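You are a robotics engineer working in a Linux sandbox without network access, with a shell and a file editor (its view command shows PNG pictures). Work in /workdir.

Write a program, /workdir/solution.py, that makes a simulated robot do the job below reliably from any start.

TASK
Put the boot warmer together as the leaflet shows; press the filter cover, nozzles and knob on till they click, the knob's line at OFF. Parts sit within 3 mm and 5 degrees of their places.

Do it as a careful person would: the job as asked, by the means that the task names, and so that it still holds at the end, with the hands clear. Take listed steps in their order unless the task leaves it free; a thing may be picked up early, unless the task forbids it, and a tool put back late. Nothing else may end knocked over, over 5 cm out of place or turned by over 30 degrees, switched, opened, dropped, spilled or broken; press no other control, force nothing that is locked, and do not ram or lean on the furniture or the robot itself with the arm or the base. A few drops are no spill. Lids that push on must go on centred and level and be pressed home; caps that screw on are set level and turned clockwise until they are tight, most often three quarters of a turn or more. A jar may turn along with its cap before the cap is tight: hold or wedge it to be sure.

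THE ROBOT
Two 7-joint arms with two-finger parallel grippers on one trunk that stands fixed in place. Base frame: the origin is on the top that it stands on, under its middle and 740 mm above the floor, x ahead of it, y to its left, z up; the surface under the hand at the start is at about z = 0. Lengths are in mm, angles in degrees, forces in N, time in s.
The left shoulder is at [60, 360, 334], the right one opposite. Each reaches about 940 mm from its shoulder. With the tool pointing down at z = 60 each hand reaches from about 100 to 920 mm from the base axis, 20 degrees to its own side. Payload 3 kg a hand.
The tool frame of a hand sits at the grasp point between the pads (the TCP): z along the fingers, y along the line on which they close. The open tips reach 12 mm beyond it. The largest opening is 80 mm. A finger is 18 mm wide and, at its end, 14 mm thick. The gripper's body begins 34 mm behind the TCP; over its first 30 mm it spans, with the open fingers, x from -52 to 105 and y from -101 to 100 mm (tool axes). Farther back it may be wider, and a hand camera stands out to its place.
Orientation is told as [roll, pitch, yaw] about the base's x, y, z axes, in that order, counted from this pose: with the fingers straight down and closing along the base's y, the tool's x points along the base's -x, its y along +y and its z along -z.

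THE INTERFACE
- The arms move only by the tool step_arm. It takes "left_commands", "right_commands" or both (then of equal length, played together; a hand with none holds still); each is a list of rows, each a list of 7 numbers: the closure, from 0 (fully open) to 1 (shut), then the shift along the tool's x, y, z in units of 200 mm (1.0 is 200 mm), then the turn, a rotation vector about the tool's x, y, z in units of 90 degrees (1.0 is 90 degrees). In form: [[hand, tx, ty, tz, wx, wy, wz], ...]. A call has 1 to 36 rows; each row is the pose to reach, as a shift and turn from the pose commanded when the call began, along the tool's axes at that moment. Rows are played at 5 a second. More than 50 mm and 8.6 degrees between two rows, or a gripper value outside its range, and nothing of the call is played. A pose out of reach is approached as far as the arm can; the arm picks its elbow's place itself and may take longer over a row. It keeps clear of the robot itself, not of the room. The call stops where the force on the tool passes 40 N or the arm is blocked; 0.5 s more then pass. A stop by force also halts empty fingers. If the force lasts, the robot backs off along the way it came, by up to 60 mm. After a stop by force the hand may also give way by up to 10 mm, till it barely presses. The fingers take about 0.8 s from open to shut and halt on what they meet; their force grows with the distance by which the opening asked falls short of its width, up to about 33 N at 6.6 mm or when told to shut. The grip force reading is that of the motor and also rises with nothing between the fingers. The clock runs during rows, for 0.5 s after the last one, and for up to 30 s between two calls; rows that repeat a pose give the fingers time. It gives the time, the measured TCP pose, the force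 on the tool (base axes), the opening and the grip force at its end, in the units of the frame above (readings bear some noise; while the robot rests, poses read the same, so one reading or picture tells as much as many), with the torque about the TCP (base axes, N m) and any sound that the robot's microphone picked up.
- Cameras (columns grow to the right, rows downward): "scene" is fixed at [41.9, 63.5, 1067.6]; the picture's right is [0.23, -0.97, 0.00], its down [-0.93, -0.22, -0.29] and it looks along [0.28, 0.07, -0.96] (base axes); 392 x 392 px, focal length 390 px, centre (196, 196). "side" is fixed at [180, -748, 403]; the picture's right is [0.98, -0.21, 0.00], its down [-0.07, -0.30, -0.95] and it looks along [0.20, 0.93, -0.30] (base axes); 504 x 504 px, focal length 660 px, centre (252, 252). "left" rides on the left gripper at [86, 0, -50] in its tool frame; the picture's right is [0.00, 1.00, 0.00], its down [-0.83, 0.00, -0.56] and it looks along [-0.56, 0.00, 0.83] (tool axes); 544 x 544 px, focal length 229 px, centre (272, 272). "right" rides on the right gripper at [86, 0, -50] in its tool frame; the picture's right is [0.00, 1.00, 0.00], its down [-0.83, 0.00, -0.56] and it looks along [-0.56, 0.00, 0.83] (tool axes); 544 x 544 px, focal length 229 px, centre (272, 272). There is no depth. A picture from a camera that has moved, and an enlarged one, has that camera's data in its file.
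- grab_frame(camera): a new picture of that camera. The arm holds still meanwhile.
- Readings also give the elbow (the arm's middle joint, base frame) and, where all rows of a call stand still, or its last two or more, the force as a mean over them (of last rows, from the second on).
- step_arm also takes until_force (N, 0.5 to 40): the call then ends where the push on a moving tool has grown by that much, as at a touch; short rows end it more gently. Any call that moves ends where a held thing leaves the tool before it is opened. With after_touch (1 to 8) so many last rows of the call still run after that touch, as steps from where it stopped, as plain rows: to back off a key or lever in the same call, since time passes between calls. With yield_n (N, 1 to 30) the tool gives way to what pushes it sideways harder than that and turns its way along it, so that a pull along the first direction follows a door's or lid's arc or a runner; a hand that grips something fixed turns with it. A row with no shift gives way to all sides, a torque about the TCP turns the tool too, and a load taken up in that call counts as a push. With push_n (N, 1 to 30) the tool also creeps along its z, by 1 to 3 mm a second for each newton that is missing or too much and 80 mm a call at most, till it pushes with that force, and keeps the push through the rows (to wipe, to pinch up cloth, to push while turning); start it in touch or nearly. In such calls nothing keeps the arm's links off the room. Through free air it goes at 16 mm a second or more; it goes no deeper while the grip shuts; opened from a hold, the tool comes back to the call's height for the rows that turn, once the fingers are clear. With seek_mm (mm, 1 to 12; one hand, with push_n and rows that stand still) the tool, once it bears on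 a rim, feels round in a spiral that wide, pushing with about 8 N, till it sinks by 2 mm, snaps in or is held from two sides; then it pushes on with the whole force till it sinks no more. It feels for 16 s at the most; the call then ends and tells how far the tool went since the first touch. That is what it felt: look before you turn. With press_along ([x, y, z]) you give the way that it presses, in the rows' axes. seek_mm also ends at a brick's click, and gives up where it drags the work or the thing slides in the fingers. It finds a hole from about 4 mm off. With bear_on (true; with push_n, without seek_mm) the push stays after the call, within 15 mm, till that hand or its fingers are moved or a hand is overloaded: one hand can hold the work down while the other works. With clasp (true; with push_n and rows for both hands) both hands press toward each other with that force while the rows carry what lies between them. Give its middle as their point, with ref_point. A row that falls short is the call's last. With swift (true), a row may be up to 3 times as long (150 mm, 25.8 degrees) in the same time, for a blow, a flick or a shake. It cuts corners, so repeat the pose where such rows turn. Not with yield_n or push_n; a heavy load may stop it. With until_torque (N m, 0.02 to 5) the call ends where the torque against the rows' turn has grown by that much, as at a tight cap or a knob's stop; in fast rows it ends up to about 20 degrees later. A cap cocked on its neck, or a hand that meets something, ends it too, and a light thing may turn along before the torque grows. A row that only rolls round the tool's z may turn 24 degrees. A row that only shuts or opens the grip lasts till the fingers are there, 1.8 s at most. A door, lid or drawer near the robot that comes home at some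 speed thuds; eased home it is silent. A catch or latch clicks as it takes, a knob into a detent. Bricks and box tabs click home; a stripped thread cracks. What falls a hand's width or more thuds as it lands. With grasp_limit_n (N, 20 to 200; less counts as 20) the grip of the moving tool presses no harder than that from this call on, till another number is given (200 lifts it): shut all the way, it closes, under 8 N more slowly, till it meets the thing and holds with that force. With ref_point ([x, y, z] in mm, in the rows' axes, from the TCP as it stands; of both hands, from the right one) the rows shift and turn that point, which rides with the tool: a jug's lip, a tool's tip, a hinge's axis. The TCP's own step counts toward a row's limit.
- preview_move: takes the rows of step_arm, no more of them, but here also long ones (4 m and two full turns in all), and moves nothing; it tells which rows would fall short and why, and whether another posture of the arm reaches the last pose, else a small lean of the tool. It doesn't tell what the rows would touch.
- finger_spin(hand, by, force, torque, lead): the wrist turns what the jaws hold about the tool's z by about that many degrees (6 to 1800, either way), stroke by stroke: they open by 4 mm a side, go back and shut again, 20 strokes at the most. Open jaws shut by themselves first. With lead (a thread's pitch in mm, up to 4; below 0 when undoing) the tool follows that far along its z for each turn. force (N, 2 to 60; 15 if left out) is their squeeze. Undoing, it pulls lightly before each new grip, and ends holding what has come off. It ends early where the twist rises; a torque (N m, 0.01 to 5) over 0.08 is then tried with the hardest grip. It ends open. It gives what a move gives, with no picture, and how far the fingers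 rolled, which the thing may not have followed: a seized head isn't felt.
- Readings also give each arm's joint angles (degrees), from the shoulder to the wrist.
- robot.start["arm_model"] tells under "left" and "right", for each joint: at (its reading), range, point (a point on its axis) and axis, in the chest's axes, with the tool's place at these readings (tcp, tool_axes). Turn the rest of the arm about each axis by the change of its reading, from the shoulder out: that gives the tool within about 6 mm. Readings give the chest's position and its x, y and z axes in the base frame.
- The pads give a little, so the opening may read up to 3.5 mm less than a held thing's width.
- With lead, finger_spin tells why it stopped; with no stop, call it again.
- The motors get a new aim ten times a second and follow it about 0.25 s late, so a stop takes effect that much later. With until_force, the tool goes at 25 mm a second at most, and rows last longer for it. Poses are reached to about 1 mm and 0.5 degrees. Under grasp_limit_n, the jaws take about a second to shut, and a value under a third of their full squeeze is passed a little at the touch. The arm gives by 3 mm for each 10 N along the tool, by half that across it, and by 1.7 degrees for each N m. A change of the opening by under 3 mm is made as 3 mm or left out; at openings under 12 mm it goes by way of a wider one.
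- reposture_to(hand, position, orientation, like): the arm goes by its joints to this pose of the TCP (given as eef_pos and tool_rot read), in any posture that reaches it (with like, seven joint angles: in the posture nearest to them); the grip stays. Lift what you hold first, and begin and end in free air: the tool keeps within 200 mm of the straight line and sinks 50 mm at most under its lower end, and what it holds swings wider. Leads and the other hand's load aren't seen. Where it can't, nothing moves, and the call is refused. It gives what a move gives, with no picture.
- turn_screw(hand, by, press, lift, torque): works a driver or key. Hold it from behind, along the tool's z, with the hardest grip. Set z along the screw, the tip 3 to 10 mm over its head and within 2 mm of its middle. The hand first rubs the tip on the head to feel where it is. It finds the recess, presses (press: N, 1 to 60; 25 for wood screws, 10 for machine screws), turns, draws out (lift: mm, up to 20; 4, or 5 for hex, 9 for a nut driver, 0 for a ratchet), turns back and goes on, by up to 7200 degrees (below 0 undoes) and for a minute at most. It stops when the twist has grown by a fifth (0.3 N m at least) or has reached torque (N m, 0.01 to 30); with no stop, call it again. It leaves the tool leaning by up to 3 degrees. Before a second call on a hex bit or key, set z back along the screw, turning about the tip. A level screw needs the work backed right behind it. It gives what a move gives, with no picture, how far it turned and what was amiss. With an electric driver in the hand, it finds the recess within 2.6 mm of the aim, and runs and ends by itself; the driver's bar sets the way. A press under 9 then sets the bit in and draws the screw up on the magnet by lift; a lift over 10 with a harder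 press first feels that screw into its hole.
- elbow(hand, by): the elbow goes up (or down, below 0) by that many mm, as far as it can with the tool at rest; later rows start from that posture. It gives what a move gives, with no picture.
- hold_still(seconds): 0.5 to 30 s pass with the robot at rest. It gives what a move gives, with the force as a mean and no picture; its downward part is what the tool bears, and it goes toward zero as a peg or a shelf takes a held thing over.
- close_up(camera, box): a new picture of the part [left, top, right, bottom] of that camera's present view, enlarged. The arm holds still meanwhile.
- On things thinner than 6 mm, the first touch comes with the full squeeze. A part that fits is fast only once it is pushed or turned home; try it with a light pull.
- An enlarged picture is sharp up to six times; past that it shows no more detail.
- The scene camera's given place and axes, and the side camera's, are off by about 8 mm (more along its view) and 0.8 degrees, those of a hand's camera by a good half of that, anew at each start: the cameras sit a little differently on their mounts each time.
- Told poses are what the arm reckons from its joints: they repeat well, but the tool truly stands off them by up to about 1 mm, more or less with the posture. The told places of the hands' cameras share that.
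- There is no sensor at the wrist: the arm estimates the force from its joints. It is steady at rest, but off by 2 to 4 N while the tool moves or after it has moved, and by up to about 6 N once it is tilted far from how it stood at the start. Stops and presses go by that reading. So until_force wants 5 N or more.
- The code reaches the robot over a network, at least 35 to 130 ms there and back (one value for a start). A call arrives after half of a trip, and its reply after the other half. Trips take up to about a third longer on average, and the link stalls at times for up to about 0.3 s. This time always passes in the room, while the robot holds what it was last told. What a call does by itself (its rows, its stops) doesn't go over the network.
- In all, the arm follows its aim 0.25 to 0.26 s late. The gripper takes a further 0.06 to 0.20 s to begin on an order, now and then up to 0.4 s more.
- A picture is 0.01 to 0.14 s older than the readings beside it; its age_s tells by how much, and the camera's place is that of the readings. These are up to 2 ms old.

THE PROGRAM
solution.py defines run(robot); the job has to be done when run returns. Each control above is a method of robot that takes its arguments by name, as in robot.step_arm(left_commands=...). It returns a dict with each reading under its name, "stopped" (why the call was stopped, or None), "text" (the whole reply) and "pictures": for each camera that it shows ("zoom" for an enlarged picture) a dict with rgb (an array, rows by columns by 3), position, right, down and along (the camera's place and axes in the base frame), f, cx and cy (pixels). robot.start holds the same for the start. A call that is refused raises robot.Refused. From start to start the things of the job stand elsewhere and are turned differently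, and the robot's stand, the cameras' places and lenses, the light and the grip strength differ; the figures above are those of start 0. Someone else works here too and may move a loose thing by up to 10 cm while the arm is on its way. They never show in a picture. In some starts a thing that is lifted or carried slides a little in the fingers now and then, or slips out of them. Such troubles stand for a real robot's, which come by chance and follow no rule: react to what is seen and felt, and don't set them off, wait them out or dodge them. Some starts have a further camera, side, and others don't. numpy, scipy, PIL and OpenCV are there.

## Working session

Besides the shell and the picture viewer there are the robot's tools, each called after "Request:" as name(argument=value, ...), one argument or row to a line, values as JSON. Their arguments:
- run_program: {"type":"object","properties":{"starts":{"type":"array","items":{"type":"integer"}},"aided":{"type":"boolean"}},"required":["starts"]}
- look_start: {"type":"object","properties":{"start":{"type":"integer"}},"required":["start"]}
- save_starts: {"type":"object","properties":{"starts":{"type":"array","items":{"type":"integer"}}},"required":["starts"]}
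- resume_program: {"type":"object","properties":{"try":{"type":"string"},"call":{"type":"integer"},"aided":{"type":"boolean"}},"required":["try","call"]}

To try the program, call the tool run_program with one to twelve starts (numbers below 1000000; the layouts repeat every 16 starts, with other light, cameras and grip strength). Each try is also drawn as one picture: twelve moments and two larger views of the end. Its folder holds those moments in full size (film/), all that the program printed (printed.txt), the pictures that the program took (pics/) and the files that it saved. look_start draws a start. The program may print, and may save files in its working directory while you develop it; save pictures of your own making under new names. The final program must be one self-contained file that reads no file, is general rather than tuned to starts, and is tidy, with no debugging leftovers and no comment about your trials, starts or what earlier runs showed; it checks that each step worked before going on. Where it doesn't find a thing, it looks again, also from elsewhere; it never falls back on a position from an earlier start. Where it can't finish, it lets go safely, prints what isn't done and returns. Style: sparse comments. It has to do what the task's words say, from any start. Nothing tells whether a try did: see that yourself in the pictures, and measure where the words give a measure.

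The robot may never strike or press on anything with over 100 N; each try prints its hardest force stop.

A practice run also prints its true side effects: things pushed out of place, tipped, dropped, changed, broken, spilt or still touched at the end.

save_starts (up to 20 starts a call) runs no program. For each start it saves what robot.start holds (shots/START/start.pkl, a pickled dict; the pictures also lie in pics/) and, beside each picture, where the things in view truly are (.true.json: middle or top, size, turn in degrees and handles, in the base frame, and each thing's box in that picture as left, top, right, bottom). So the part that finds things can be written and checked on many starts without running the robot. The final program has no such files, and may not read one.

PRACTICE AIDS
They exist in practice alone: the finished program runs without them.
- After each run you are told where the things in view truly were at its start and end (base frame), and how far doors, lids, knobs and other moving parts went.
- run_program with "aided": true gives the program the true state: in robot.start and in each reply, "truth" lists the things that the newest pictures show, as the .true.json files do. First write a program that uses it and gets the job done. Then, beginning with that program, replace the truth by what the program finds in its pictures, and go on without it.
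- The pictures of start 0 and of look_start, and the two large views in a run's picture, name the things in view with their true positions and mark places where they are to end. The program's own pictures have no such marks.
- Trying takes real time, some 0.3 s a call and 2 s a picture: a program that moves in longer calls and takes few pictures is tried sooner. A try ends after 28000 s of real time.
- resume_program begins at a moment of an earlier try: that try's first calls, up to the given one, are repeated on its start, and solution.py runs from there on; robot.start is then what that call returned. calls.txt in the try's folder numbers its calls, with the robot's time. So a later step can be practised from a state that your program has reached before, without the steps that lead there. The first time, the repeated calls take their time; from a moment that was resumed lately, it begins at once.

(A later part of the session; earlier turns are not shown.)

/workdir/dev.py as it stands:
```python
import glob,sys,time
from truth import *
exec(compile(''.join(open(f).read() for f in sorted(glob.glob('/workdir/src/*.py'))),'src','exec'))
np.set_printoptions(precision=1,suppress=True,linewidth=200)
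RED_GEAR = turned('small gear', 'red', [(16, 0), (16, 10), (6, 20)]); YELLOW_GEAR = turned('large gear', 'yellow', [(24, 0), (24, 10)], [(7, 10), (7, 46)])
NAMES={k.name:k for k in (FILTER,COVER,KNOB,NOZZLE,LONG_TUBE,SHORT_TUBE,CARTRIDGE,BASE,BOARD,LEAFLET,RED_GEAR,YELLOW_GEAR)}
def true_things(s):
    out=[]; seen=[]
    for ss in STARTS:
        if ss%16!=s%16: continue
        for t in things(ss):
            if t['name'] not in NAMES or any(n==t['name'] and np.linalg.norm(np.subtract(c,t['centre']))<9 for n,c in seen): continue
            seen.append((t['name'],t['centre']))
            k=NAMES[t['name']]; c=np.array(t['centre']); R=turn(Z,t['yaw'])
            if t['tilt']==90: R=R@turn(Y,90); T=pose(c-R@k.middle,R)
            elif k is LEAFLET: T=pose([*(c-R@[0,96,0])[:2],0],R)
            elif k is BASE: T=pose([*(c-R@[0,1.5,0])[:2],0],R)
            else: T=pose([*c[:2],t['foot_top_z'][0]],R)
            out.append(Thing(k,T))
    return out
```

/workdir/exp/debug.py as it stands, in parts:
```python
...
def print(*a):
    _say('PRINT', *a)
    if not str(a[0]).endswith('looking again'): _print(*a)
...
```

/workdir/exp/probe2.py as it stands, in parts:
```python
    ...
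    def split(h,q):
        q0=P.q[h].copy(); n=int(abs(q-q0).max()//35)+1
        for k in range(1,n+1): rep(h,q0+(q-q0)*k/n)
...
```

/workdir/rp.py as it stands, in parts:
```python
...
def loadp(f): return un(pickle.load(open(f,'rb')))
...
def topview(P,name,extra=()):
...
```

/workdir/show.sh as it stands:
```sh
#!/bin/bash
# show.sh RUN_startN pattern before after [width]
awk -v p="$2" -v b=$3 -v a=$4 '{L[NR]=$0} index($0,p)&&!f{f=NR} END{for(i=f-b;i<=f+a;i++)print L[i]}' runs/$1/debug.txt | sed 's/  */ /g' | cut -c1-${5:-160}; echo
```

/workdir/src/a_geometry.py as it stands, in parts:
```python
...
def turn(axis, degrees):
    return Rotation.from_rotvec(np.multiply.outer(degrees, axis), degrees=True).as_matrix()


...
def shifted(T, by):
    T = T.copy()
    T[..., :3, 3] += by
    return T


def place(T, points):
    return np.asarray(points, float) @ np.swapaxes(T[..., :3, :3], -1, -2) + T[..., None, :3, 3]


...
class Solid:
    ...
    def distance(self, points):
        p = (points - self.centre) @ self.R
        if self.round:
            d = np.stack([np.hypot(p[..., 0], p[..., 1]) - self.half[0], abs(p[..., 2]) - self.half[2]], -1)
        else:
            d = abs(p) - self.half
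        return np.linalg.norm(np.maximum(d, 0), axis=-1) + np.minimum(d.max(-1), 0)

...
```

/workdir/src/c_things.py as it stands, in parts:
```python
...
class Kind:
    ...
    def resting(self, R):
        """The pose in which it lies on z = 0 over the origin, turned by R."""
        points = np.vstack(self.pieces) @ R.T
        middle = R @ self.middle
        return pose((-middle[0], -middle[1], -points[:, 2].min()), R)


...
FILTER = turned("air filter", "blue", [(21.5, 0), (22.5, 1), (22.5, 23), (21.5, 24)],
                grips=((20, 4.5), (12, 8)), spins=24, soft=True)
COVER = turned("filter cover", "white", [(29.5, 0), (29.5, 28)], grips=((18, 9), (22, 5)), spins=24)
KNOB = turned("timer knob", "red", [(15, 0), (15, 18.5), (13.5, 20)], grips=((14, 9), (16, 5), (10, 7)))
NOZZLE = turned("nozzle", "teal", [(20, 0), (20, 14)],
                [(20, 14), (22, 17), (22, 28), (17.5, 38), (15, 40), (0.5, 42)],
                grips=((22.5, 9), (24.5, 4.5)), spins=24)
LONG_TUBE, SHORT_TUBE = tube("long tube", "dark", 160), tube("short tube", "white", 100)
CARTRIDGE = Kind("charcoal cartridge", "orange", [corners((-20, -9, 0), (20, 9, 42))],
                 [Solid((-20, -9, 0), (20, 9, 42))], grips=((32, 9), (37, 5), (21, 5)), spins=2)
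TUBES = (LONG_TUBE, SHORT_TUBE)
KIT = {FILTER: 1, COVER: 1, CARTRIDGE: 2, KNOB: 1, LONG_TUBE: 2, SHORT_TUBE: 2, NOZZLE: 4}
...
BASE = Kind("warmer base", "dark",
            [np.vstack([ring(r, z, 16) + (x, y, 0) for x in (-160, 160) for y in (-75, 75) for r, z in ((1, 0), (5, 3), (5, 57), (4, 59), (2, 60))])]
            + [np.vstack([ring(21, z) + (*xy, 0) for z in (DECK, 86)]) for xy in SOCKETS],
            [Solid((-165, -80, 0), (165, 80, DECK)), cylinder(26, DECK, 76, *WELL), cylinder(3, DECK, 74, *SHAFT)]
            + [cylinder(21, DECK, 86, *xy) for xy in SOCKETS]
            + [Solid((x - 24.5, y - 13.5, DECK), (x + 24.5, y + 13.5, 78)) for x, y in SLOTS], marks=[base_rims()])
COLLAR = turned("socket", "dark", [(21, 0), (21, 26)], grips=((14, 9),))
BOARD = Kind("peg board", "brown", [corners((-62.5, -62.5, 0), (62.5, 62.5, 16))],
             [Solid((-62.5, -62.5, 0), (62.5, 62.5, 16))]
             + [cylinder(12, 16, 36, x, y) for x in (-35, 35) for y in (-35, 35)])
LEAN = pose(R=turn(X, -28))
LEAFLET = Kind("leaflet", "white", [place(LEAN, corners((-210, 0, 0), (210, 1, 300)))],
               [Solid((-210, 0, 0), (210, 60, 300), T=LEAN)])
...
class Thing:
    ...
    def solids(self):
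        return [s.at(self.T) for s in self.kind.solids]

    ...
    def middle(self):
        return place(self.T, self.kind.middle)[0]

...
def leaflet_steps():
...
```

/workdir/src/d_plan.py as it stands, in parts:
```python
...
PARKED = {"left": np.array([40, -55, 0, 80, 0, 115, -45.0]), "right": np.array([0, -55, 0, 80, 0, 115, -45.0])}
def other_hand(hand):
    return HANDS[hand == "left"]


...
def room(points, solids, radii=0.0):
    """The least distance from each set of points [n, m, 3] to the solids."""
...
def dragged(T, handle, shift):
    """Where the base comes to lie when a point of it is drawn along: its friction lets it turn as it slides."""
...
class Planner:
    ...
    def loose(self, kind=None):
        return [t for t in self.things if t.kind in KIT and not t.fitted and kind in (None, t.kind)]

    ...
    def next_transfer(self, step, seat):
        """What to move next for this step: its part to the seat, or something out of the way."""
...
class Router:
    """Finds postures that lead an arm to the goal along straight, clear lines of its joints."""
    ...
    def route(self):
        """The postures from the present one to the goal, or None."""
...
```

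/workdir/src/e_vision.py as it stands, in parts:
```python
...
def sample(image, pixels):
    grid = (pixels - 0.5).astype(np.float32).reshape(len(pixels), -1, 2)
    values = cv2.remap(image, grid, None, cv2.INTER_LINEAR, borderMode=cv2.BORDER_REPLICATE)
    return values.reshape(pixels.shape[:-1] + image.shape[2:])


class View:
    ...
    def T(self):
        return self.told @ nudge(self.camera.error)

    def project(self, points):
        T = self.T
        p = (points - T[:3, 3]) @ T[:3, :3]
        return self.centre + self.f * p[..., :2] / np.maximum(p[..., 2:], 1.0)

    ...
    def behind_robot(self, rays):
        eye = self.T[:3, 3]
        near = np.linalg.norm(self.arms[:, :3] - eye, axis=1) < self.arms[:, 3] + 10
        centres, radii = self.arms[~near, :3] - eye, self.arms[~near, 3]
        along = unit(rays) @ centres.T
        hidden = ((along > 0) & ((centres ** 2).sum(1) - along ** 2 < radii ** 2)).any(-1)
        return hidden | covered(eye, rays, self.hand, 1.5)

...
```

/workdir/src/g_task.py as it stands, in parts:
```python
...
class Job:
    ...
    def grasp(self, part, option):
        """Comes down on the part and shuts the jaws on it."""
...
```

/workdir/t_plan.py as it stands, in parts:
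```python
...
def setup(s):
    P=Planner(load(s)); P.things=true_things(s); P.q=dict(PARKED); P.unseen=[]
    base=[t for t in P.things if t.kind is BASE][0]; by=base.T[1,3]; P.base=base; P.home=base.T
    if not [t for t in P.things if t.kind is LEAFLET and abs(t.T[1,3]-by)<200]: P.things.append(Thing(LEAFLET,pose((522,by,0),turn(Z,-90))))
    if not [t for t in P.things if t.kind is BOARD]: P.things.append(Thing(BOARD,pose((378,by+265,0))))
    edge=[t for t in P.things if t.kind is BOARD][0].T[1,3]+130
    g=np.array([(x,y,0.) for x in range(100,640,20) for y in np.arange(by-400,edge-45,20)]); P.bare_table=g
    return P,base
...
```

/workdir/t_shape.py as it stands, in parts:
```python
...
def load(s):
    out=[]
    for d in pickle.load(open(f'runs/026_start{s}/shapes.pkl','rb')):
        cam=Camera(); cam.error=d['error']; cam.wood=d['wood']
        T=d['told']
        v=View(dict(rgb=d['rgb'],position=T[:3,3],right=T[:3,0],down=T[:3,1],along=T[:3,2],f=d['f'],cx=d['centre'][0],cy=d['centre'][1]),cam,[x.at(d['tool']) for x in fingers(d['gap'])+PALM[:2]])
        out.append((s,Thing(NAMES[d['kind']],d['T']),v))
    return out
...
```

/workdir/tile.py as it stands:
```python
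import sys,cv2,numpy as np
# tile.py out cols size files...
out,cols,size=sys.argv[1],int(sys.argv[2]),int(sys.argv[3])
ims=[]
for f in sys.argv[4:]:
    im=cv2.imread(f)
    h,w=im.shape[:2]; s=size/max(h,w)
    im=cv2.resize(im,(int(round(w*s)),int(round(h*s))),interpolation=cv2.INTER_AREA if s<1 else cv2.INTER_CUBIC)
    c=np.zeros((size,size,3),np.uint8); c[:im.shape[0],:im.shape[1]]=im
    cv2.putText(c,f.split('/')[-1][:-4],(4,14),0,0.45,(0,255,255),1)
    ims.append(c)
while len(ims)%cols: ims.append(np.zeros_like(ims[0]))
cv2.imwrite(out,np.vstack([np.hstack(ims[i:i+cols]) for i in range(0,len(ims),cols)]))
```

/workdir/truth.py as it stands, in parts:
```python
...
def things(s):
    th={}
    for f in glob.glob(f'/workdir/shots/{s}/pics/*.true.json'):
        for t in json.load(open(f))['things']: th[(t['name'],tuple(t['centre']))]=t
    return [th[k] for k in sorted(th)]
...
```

```bash
cd /workdir && for a in "39 #140" "39 #355" "42 #405" "54 #324"; do set -- $a; ./show.sh 035_start$1 "TROUBLE $2" 4 0 130; grep -A12 "TROUBLE $2" runs/035_start$1/debug.txt | grep STOCK | cut -c1-300; done; ./show.sh 035_start43 "TROUBLE #182" 4 3 130; sed -n '/== #446/,/== #483/p' runs/035_start39/debug.txt | sed 's/  */ /g' | cut -c1-150
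```

```text
 @136 settle charcoal cartridge -> [480.4 205.5 0. ] by [0.1 0.1 0. ] [ 0. 0. -0.6] [0.71, 70.0]
 #137 t189.2 step r [481.2 205.5 79.7] F [-0.1 -0.6 1.4] gap 53.6 0.1 
 #138 t191.7 step r {'until_force': 10} [481.4 205.8 35.2] F [-1.5 -0.8 1.7] gap 53.6 0.1 
 #139 t193.1 step r {'grasp_limit_n': 200} [481.5 206. 35.5] F [-0.7 -0.6 2. ] gap 39.9 25.9 
TROUBLE #140 the charcoal cartridge has slipped out of the hand

STOCK #207 base(357,115,43) leaf(597,125,132) boar(377,380,8) nozz(151,-147,21) nozz(351,-188,21) nozz(277,-92,21) nozz(465,-98,21) cart(482,203,21) cart(250,421,21) knob(68,57,10) long(481,47,80) long~(325,379,32) shor(154,254,50) shor(502,449,50)
 @351 settle long tube -> [ 520.2 -240.9 0. ] by [-0.3 -0.5 0. ] [0. 0. 0.] [0.94, 276.0]
 #352 t489.0 step r [ 520.4 -239.9 189.1] F [-0.2 -1.1 1.5] gap 45.6 0.1 
 #353 t491.6 step r {'until_force': 10} [ 520. -241.2 143.4] F [-0.2 0. 1.7] gap 45.6 0.1 
 #354 t493.1 step r {'grasp_limit_n': 200} [ 520.1 -241.3 143.5] F [-0.3 0.1 1.6] gap 31.5 26.0 
TROUBLE #355 the long tube has slipped out of the hand

STOCK #417 base(396,90,43) leaf(596,125,132) boar(377,381,8) nozz(151,-147,21) nozz(351,-188,21) nozz(277,-92,21) nozz(465,-98,21) long~(325,378,32) long(520,-242,80) shor(502,449,50) shor(154,254,50)
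 @401 settle short tube -> [603.2 -59.8 0. ] by [ 2.6 -0.2 0. ] [0. 0. 0.] [0.96, 276.0]
 #402 t613.0 step r [603.5 -60.3 128.8] F [-0.8 2. 1.4] gap 46.1 0.0 
 #403 t615.5 step r {'until_force': 10} [602.8 -59.8 83.9] F [ 2. 0.7 -0.5] gap 46.1 0.1 
 #404 t617.0 step r {'grasp_limit_n': 200} [603.2 -60.1 83.9] F [1.3 0.4 0.1] gap 31.1 34.2 
TROUBLE #405 the short tube has slipped out of the hand

STOCK #473 base(399,309,43) leaf(596,323,132) boar(378,580,8) nozz(350,-23,21) nozz(381,82,21) nozz(471,15,21) nozz(454,89,21) shor(579,661,50) shor(603,-61,50)
 @320 settle short tube -> [407.2 648. 0. ] by [1. 0.9 0. ] [0. 0. 0.] [0.97, 269.0]
 #321 t453.1 step l [407.4 648.1 129.4] F [-0.7 1.2 -2.3] gap 46.2 0.1 
 #322 t455.7 step l {'until_force': 10} [407.3 648.1 84.2] F [-1.3 -0.4 -1.3] gap 46.2 0.0 
 #323 t457.3 step l {'grasp_limit_n': 200} [407.3 648.1 84.1] F [-1.3 -0.4 -1.3] gap 31.3 34.9 
TROUBLE #324 the short tube has slipped out of the hand

STOCK #381 base(349,396,43) leaf(592,416,132) boar(325,671,8) nozz(339,53,21) nozz(226,182,21) nozz(376,176,21) nozz(537,109,21) shor(403,648,50)
 #172 t247.8 step r [376.3 282.4 146. ] F [-1.6 -1.2 0.6] gap 32.2 0.1 
 stays charcoal cartridge [ 0.5 -0.2 -0.5] [0.98, 52.0] in hand -0.8
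== #173 charcoal cartridge charcoal cartridge [268.4 473.5 21. ] FIT left tilt 15 z 35 cost 33 2 s
 #180 t263.2 step l [118.5 311.2 863.3] F [-1.2 0.1 -0.2] gap 31.7 0.0 
TROUBLE #182 reposture_to was refused: it found no way there; nothing moved
#182 reposture_to was refused: it found no way there; nothing moved
 #191 t277.3 step l [267.9 473.2 89.3] F [0.3 1.3 1. ] gap 31.7 0.0 
 @192 settle_base warmer base -> [396.3 203.4 0. ] by [0. 0. 0.] [0. 0. 0.] [0.0, 0.0]

== #446 long tube long tube [324.5 378.5 32. ] FIT left tilt 75 z 142 cost 35 1 s
 #447 t622.4 step l [413.2 230.1 257.5] F [-0.2 -0.7 -0.9] gap 45.6 0.0 
 #456 t635.1 step l [386.9 374.3 90. ] F [-1.1 0.8 0.6] gap 45.6 0.1 
 @457 settle_base warmer base -> [396.6 90. 0. ] by [0. 0. 0.] [0. 0. 0.] [0.0, 0.0]
 @457 settle long tube -> [244.3 382.6 32. ] by [-0.4 -0.7 0. ] [-0. -0. -0.1] [0.73, 270.0]
 @457 settle short tube -> [501.7 449.4 0. ] by [0. 0. 0.] [0. 0. 0.] [0.0, 0.0]
 @458 settle long tube -> [243.9 382.7 32. ] by [-0.8 -0.6 0. ] [-0. -0. -0.1] [0.83, 271.0]
 #459 t636.4 step l [384.6 374.4 80.1] F [-1.6 0.4 1.2] gap 45.6 0.1 
 #460 t639.0 step l {'until_force': 10} [385.2 374.4 34.1] F [-0.3 1.6 1.6] gap 45.6 0.1 
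 #461 t640.3 step l {'grasp_limit_n': 200} [385.2 374.4 34. ] F [-0.4 1.5 1.5] gap 31.2 26.6 
 #462 t641.9 step l [385.2 374.1 89.5] F [ 0.5 0.1 -0.4] gap 31.2 26.2 
 @463 settle_held long tube -> [243.5 381.9 88. ] by [-0.4 -0.7 0.7] [ 0. 0.1 -0. ] 0.78
 @471 settle_held long tube -> [430.3 139.7 115.6] by [ 0.1 -1.6 1.3] [-1. -0.5 0. ] 0.83
 #472 t655.0 step l [430.8 139.3 246.1] F [-2.7 2.9 1.3] gap 31.2 26.0 
 @473 settle_base warmer base -> [395.8 91.1 0. ] by [-0.8 1.1 0. ] [0. 0. 0.1] [0.78, 239.0]
 #474 t656.5 step l [430.6 139.4 235.5] F [-1.5 2.9 3.1] gap 31.2 26.2 
 @476 settle_held long tube -> [430. 141.6 95.1] by [ 0.4 -0.9 0.2] [-0.3 -0.2 -0. ] 0.8
 @476 settle_base warmer base -> [396. 90.9 0. ] by [ 0.2 -0.1 0. ] [0. 0. 0.1] [0.78, 310.0]
 #477 t658.7 step l [430.5 140.4 230.4] F [-2.5 3.7 1.7] gap 31.2 26.0 
 #478 t660.1 step l {'until_force': 8} [430.7 140. 226.3] F [-2.5 3.4 1.8] gap 31.2 25.8 touch 
 #479 t668.0 step l {'push_n': 10, 'seek_mm': 3} [433.6 138.5 202.7] F [-1.8 3. 1.8] gap 31.2 26.0 STOP stopped in row 9 (left hand): it sank and bear
 @480 settle_held long tube -> [432.2 138.5 62.5] by [ 0.1 -0.1 0.2] [-0.2 -0.1 0. ] 0.79
 #481 t669.9 step l [433.5 138.5 202.7] F [-1.6 2.9 1.3] gap 46.0 0.0 
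 #482 t671.4 step l [433.5 139. 254.9] F [-3.1 3.3 1.2] gap 46.0 0.0 
 stays long tube [ 0.6 -0.2 -2.8] [0.73, 211.0] in hand 0.5
== #483 short tube short tube [501.7 449.4 50. ] FIT left tilt 0 z 84 cost 4 5 s
```

View /workdir/runs/035_start45/film.png

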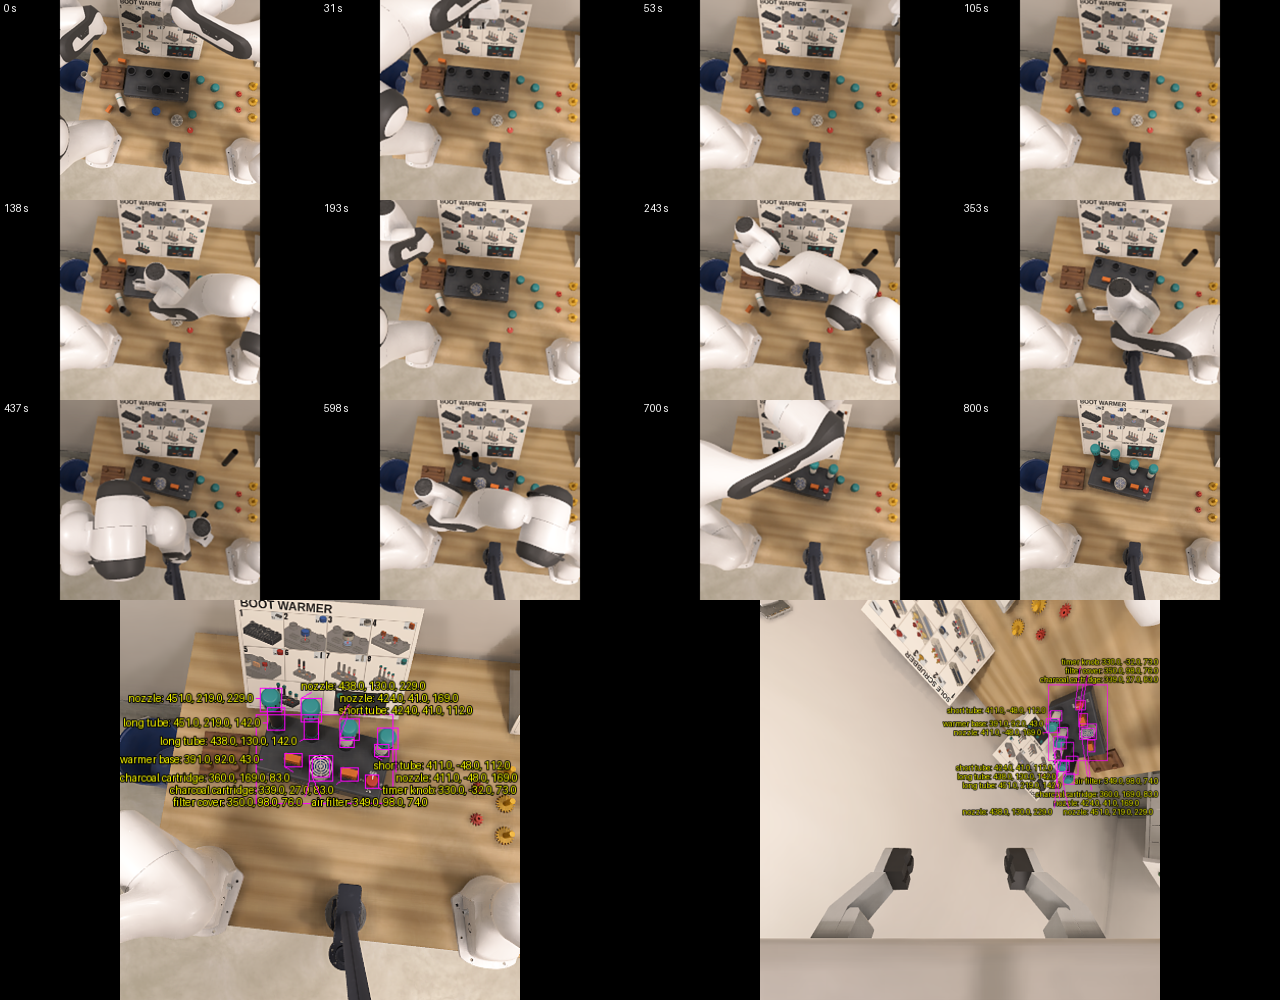

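```bash
cd /workdir && export OMP_NUM_THREADS=1 && cat > /tmp/leaf.py <<'E'
import sys; sys.path.insert(0,'/workdir')
from rp import *
import glob,os
seen={}
for d in sorted(glob.glob('/workdir/runs/03[3-5]_start*'),reverse=True):
    s=int(d.split('start')[1])
    if s%16 in seen: continue
    views,_=loadp(sorted(glob.glob(d+'/stock*.pkl'))[0]); things=loadp(sorted(glob.glob(d+'/p[0-9]*.pkl'))[0])[0]
    leaf=[t for t in things if t.kind is LEAFLET][0]
    u,v=np.meshgrid(np.linspace(-210,210,490),np.linspace(300,0,350))
    pts=place(leaf.T@LEAN,np.stack([u,0*u,v],-1).reshape(-1,3)).reshape(350,490,3)
    def q(w):
        px=w.project(pts[::35,::35]); ins=((px>0)&(px<w.size)).all(-1)&~w.behind_robot(pts[::35,::35]-w.T[:3,3])
        return ins.mean()**4*cv2.contourArea(np.float32(px[[0,0,-1,-1],[0,-1,-1,0]]))
    w=max(views,key=q); seen[s%16]=1
    im=sample(w.rgb,w.project(pts)); cv2.imwrite(f'/tmp/leaf{s%16:02d}.png',np.uint8(im)[...,::-1])
print(sorted(seen))
E
python3 /tmp/leaf.py; python3 tile.py /tmp/t.png 4 490 /tmp/leaf??.png
```

```text
[0, 1, 2, 3, 4, 5, 6, 7, 9, 10, 11, 12, 13, 14, 15]
```

View /tmp/t.png

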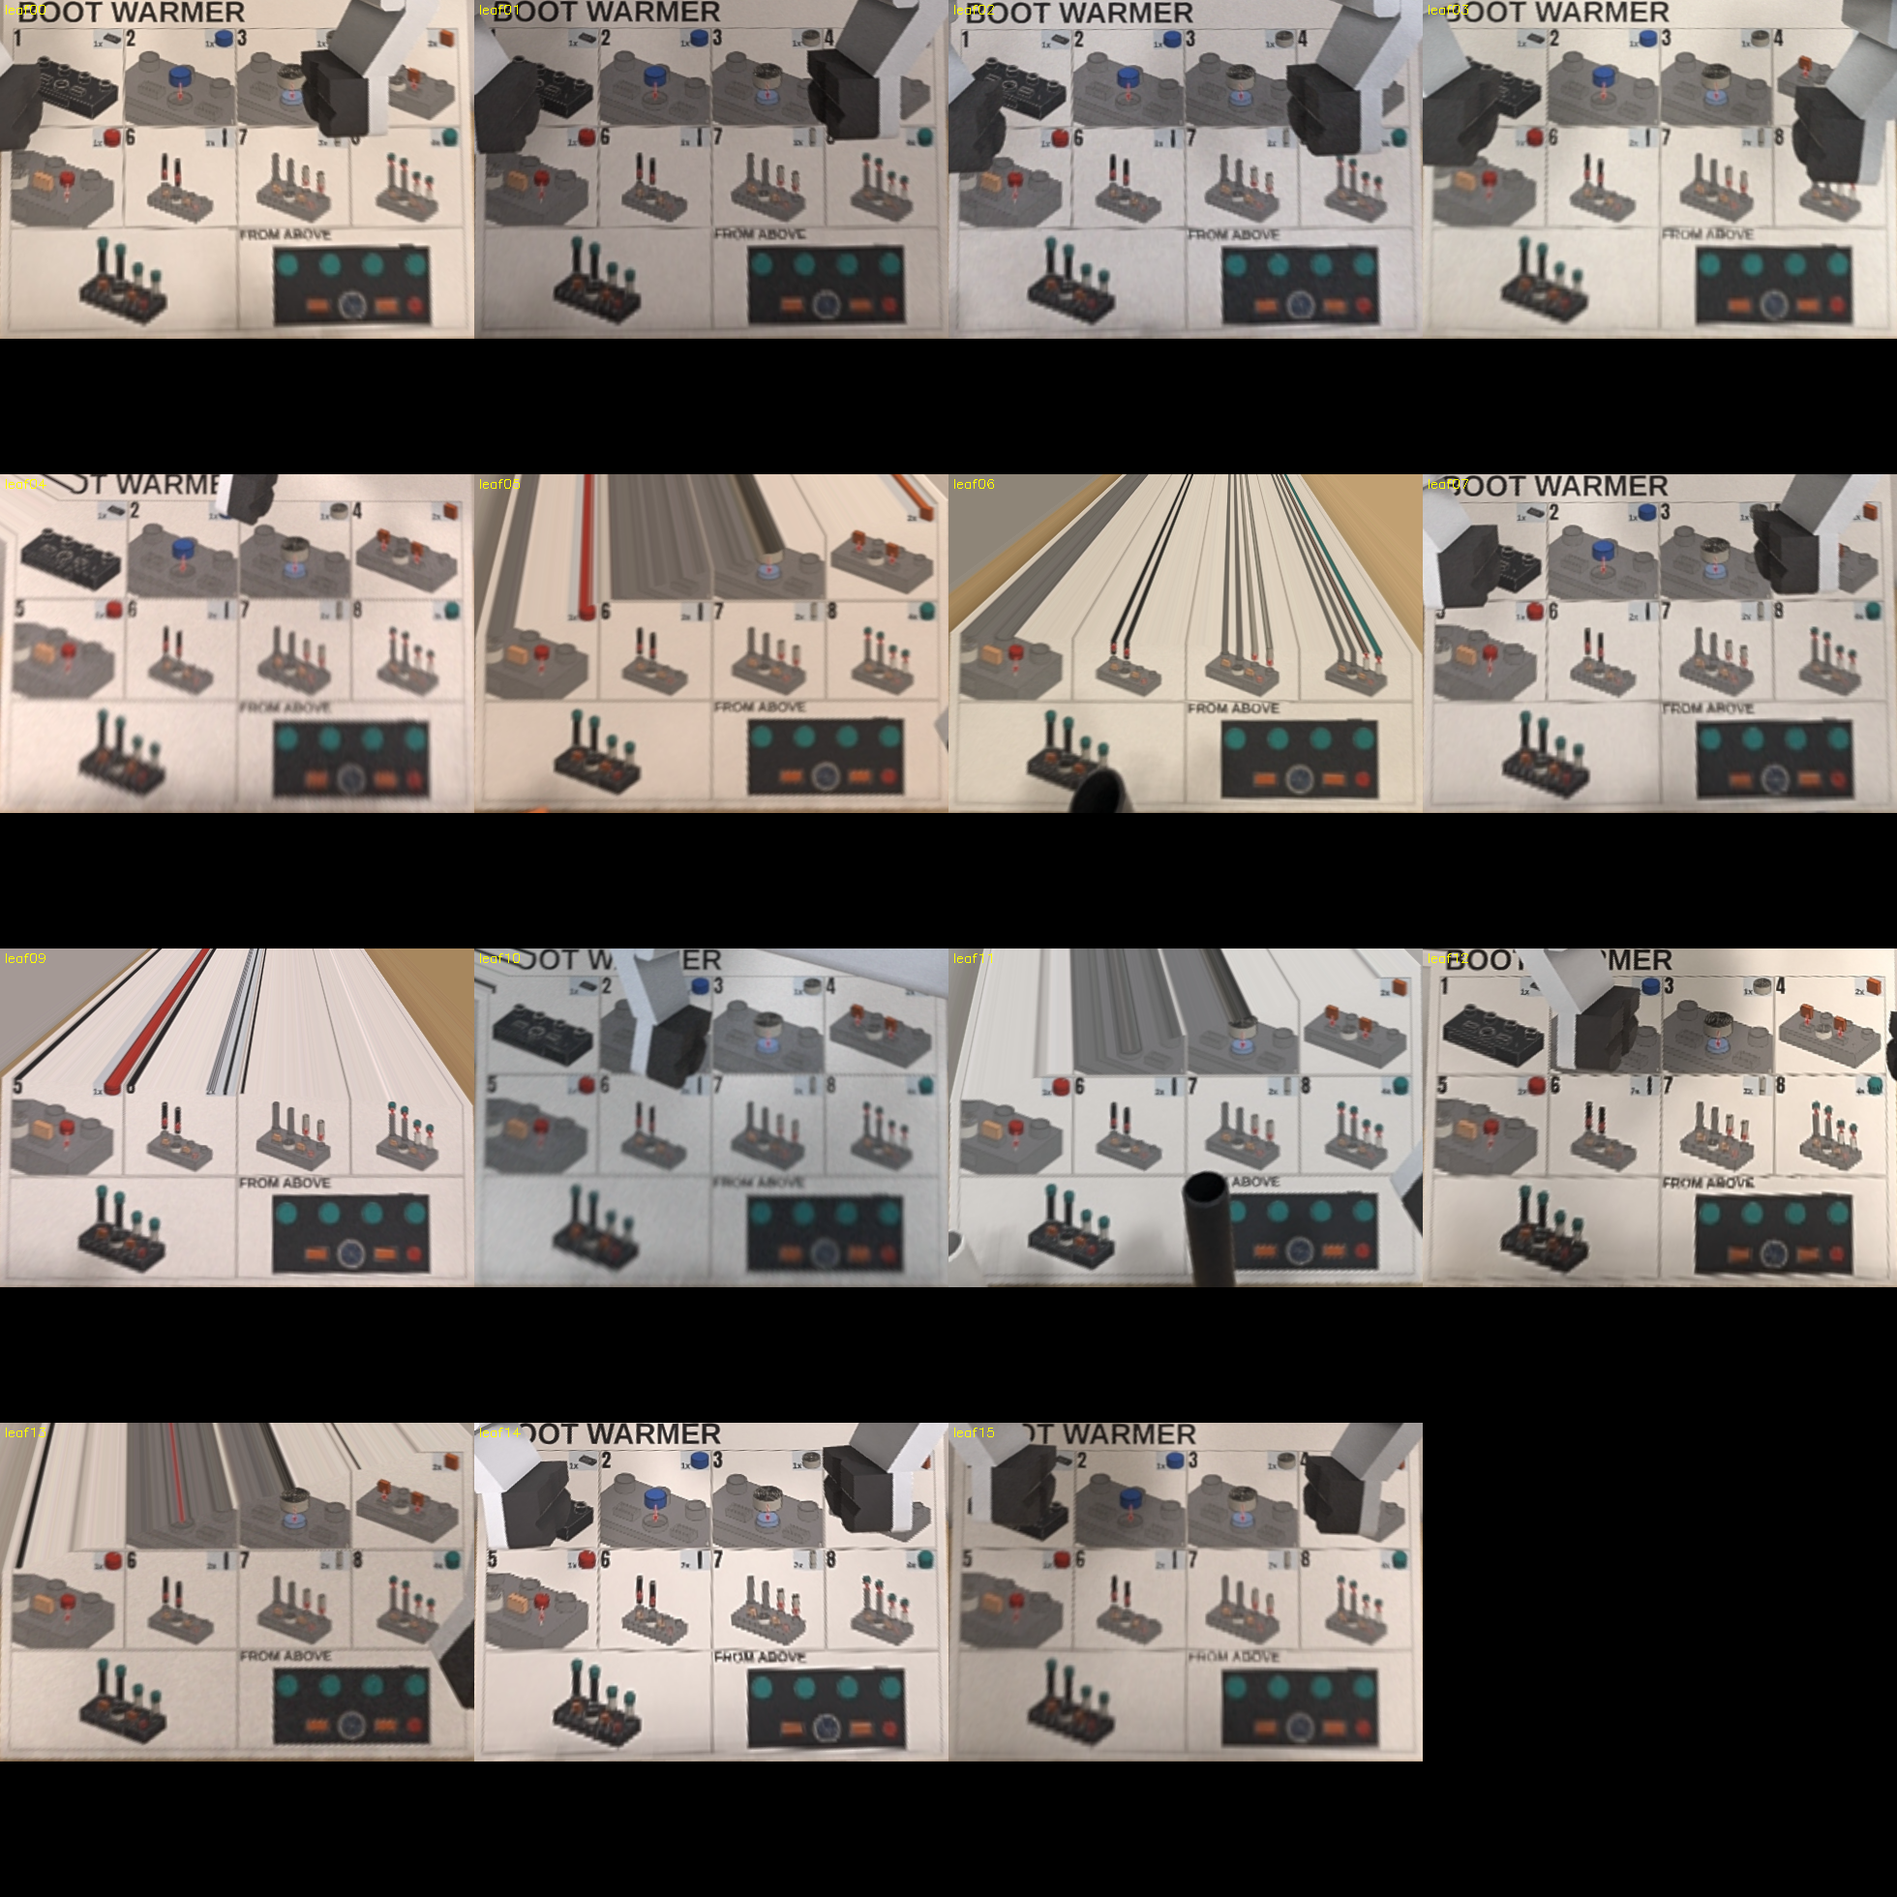

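```bash
cd /workdir && export OMP_NUM_THREADS=1 && cat > /tmp/d.py <<'E'
import sys; sys.path.insert(0,'/workdir')
from t_plan import *
im=np.full((760,1100,3),255,np.uint8)
col={FILTER:(255,0,0),COVER:(150,150,150),CARTRIDGE:(0,140,255),KNOB:(0,0,255),LONG_TUBE:(0,0,0),SHORT_TUBE:(200,0,200),NOZZLE:(160,160,0)}
for s in range(16):
    P,b=setup(s); bo=[t for t in P.things if t.kind is BOARD][0]; L=[t for t in P.things if t.kind is LEAFLET and abs(t.T[1,3]-b.T[1,3])<200][0]
    by=bo.T[1,3]-265
    print(s,b.T[:2,3],round(np.degrees(np.arctan2(b.T[1,0],b.T[0,0]))),bo.T[:2,3],L.T[:2,3],round(min(np.linalg.norm((t.middle-u.middle)[:2]) for t in P.loose() for u in P.loose() if t is not u)),round(min(b.solids[0].distance(t.middle) for t in P.loose())),round(min(f.distance(t.middle) for t in P.loose() for f in P.fixtures[1:])))
    for t in P.loose(): cv2.circle(im,(int(550-(t.middle[1]-by)),int(720-t.middle[0])),6,col[t.kind],-1 if t.upright else 1)
    px=place(b.T,BASE.pieces[0]); cv2.polylines(im,[cv2.convexHull(np.int32(np.c_[550-(px[:,1]-by),720-px[:,0]]))],True,(0,150,0))
cv2.imwrite('/tmp/t.png',im)
E
python3 /tmp/d.py
```

```text
0 [360.5 134.9] -88 [378. 380.] [521. 115.] 74 37 95
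1 [357.5 115. ] -90 [377. 387.] [528. 110.] 85 49 67
2 [358.5 215. ] -90 [378. 480.] [528. 208.] 76 41 50
3 [326.5 132. ] -91 [378. 380.] [521. 115.] 77 42 48
4 [369.5 233. ] -91 [378. 480.] [488.1 268. ] 62 48 60
5 [361.5 231.1] -92 [378. 480.] [522.  231.1] 68 37 45
6 [348.5 395.9] -88 [378.  660.9] [522.  395.9] 95 57 75
7 [357.5 115. ] -90 [378. 380.] [525. 125.] 86 42 43
8 [406.5 124. ] -91 [378. 380.] [513.  110.3] 68 63 91
9 [357.5 315. ] -90 [378. 580.] [523.  338.3] 69 52 87
10 [358.5 315. ] -90 [378. 580.] [524.  322.3] 57 40 53
11 [350.5 211.1] -93 [378. 480.] [521. 215.] 63 47 77
12 [337.5  53.8] -84 [334. 341.] [463.1 123. ] 60 85 57
13 [358.5 115. ] -90 [375. 359.] [524.  112.3] 67 37 70
14 [397.5 107.1] -93 [378. 380.] [521. 115.] 72 65 64
15 [369.5 131.9] -86 [378. 380.] [514.   78.7] 82 81 83
```

View /tmp/t.png

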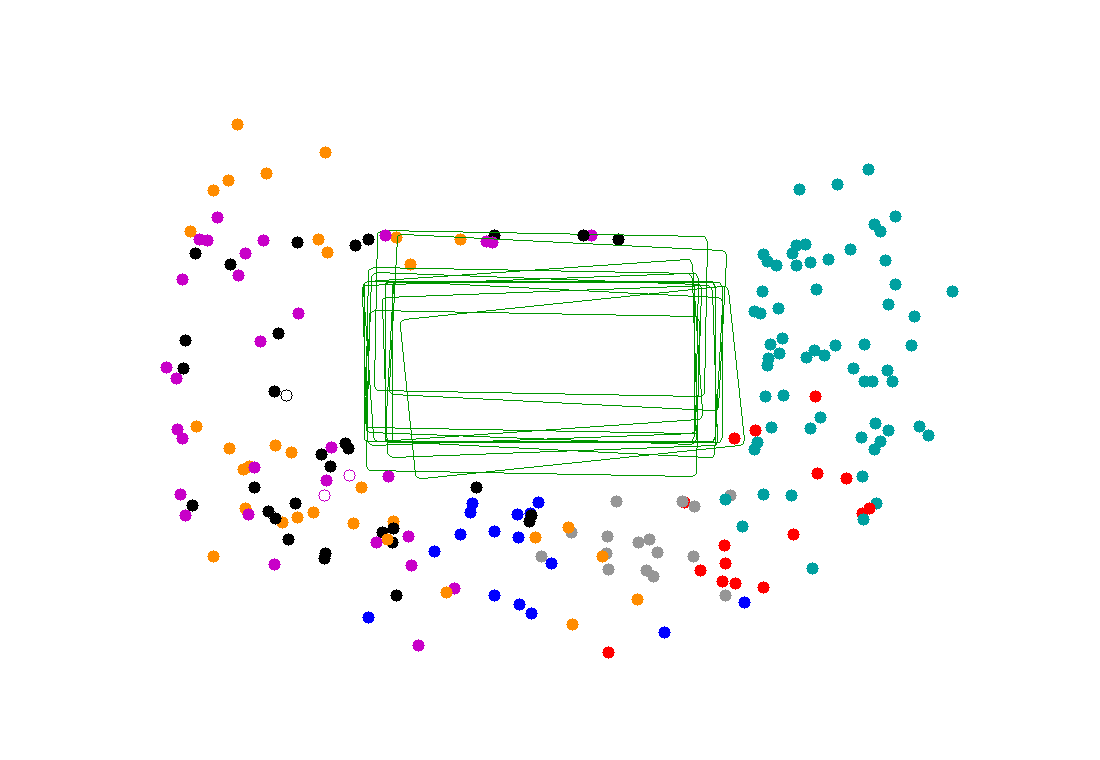

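```bash
cd /workdir && export OMP_NUM_THREADS=1 && cat > t_rand.py <<'E'
from t_plan import *
import pickle,os
from rp import topview
if os.path.exists('/tmp/pool.pkl'): pool=pickle.load(open('/tmp/pool.pkl','rb'))
else:
    pool={}
    for s in range(16):
        P,b=setup(s); by=[t for t in P.things if t.kind is BOARD][0].T[1,3]
        for t in P.loose(): pool.setdefault('x' if t.kind in (*TUBES,CARTRIDGE) else t.kind.name,[]).append(t.middle[:2]-(0,by))
    pickle.dump(pool,open('/tmp/pool.pkl','wb'))
def make(seed):
    r=np.random.default_rng(seed); P,base=setup(int(r.integers(16))); board=[t for t in P.things if t.kind is BOARD][0]; by=board.T[1,3]
    P.things=[t for t in P.things if t.kind not in KIT]; lying=r.integers(16)
    n=0
    for kind,count in KIT.items():
        for _ in range(count):
            R=turn(Z,r.uniform(0,360))
            if kind in TUBES:
                if n==lying: R=R@turn(Y,90)
                n+=1
            pts=pool['x' if kind in (*TUBES,CARTRIDGE) else kind.name]
            while 1:
                xy=pts[r.integers(len(pts))]+(0,by)+r.normal(0,15,2); t=Thing(kind,shifted(kind.resting(R),(*xy,0))); sh=place(t.T[None],kind.shell)
                if (room(sh,[s for u in P.things if u.kind in KIT for s in u.solids])[0]>22 and room(sh,base.solids)[0]>21 and room(sh,P.fixtures[1:])[0]>25
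                    and room(sh,[s for u in P.things if u.kind not in KIT for s in u.solids])[0]>12): break
            P.things.append(t)
    return P,base
def play(P,base,tag):
    line=''; bad=False; worst=0
    for st in leaflet_steps():
      for n in range(12):
        goal=base.T@st.seat
        r=P.next_transfer(st,goal)
        if not r or n==11:
            part=P.loose(st.kind)[0]; line+=f"{st.kind.name} {'LOOP' if r else 'FAIL'}{part.middle}{'' if part.upright else '~'} | "
            topview(P,f'/tmp/fail_{tag}.png'); pickle.dump(([(t.kind.name,t.T,t.fitted) for t in P.things],st.kind.name,goal),open(f'/tmp/fail_{tag}.pkl','wb')); return line
        pick,put,part=r.pick,r.put,r.part; h=pick.hand; P.q[other_hand(h)]=PARKED[other_hand(h)]; worst=max(worst,r.cost)
        a=Router(P,h,pick.q_above,pick.grasp.gap).route(); P.q[h]=pick.q_above
        if part.kind is COLLAR:
            d=r.goal[:3,3]-part.T[:3,3]; b0=base.T; base.T=dragged(base.T,part.T[:3,3],d)
            for t in P.things:
                if t.fitted: t.T=base.T@np.linalg.inv(b0)@t.T
            line+='SLIDE '; continue
        b=Router(P,h,put.q_above,pick.grasp.width,part,np.linalg.inv(pick.grasp.T)).route(); P.q[h]=put.q_above
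        fin=r.goal is goal
        line+=('' if fin else 'a ')+('' if a and b else f'NOROUTE {part.kind.name} {bool(a)} {bool(b)} ')
        part.T=r.goal
        if fin: part.fitted=True; break
    return line+f'c{worst:.0f}'
if __name__=='__main__':
    for s in map(int,sys.argv[1:]):
        t0=time.time(); P,base=make(s); print(s,play(P,base,s),round(time.time()-t0),flush=True)
E
python3 t_rand.py; (python3 t_rand.py $(seq 0 2 46) > /tmp/a0 2>&1 & python3 t_rand.py $(seq 1 2 47) > /tmp/a1 2>&1; wait); sort -n /tmp/a0 /tmp/a1
```

```text
Still running in the background as job /tmp/bash_jobs.1000/6c0d8286ae66 (pid 7961).
```

```bash
cat /tmp/bash_jobs.1000/6c0d8286ae66/stdout | tr '\n' ';'
```

```text
0 c28 25;1 a c22 45;2 charcoal cartridge FAIL[485.2 142.8  21. ] |  15;3 c37 38;4 a c19 65;5 SLIDE a c21 70;6 c18 45;7 a charcoal cartridge FAIL[150.4 269.5  21. ] |  37;8 c27 38;9 filter cover FAIL[190.5 342.7  14. ] |  16;10 c20 47;11 SLIDE c26 47;12 a c28 48;13 a a c16 45;14 a a c30 40;15 a c15 35;16 charcoal cartridge FAIL[159.4 313.   21. ] |  15;17 a c19 51;18 c21 27;19 a a c21 51;20 c32 48;21 a charcoal cartridge FAIL[186.8 398.6  21. ] |  49;22 a c28 52;23 c20 40;24 SLIDE a filter cover FAIL[194.3 306.9  14. ] |  56;25 a c34 61;26 c30 22;27 a c25 70;28 SLIDE a c44 44;29 a c22 52;30 short tube FAIL[164.7 240.4  16. ]~ |  39;31 a c29 31;32 a a c20 70;33 a a c37 65;34 long tube FAIL[208.1 398.5  16. ]~ |  24;35 a c36 56;36 SLIDE a SLIDE a a timer knob FAIL[130.3 250.6  10. ] |  44;37 a c23 52;38 a a c27 47;39 charcoal cartridge FAIL[189.5 412.2  21. ] |  40;40 charcoal cartridge FAIL[129.9 265.9  21. ] |  14;41 a SLIDE a c22 72;42 a a c31 45;43 SLIDE a c18 66;44 air filter FAIL[224.  347.4  12. ] |  19;45 a a a c26 48;46 c13 46;47 c16 58;
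```

```bash
cd /workdir && python3 - <<'E'
import cv2,numpy as np
ims=[]
for s in (2,7,9,16,21,24,30,34,36,39,40,44):
    im=cv2.imread(f'/tmp/fail_{s}.png')[300:860,20:580].copy(); cv2.putText(im,str(s),(5,20),0,.7,(0,0,255),2); ims.append(cv2.resize(im,(480,480),interpolation=cv2.INTER_AREA))
cv2.imwrite('/tmp/t.png',np.vstack([np.hstack(ims[i:i+4]) for i in (0,4,8)]))
E
```

```text
(no output)
```

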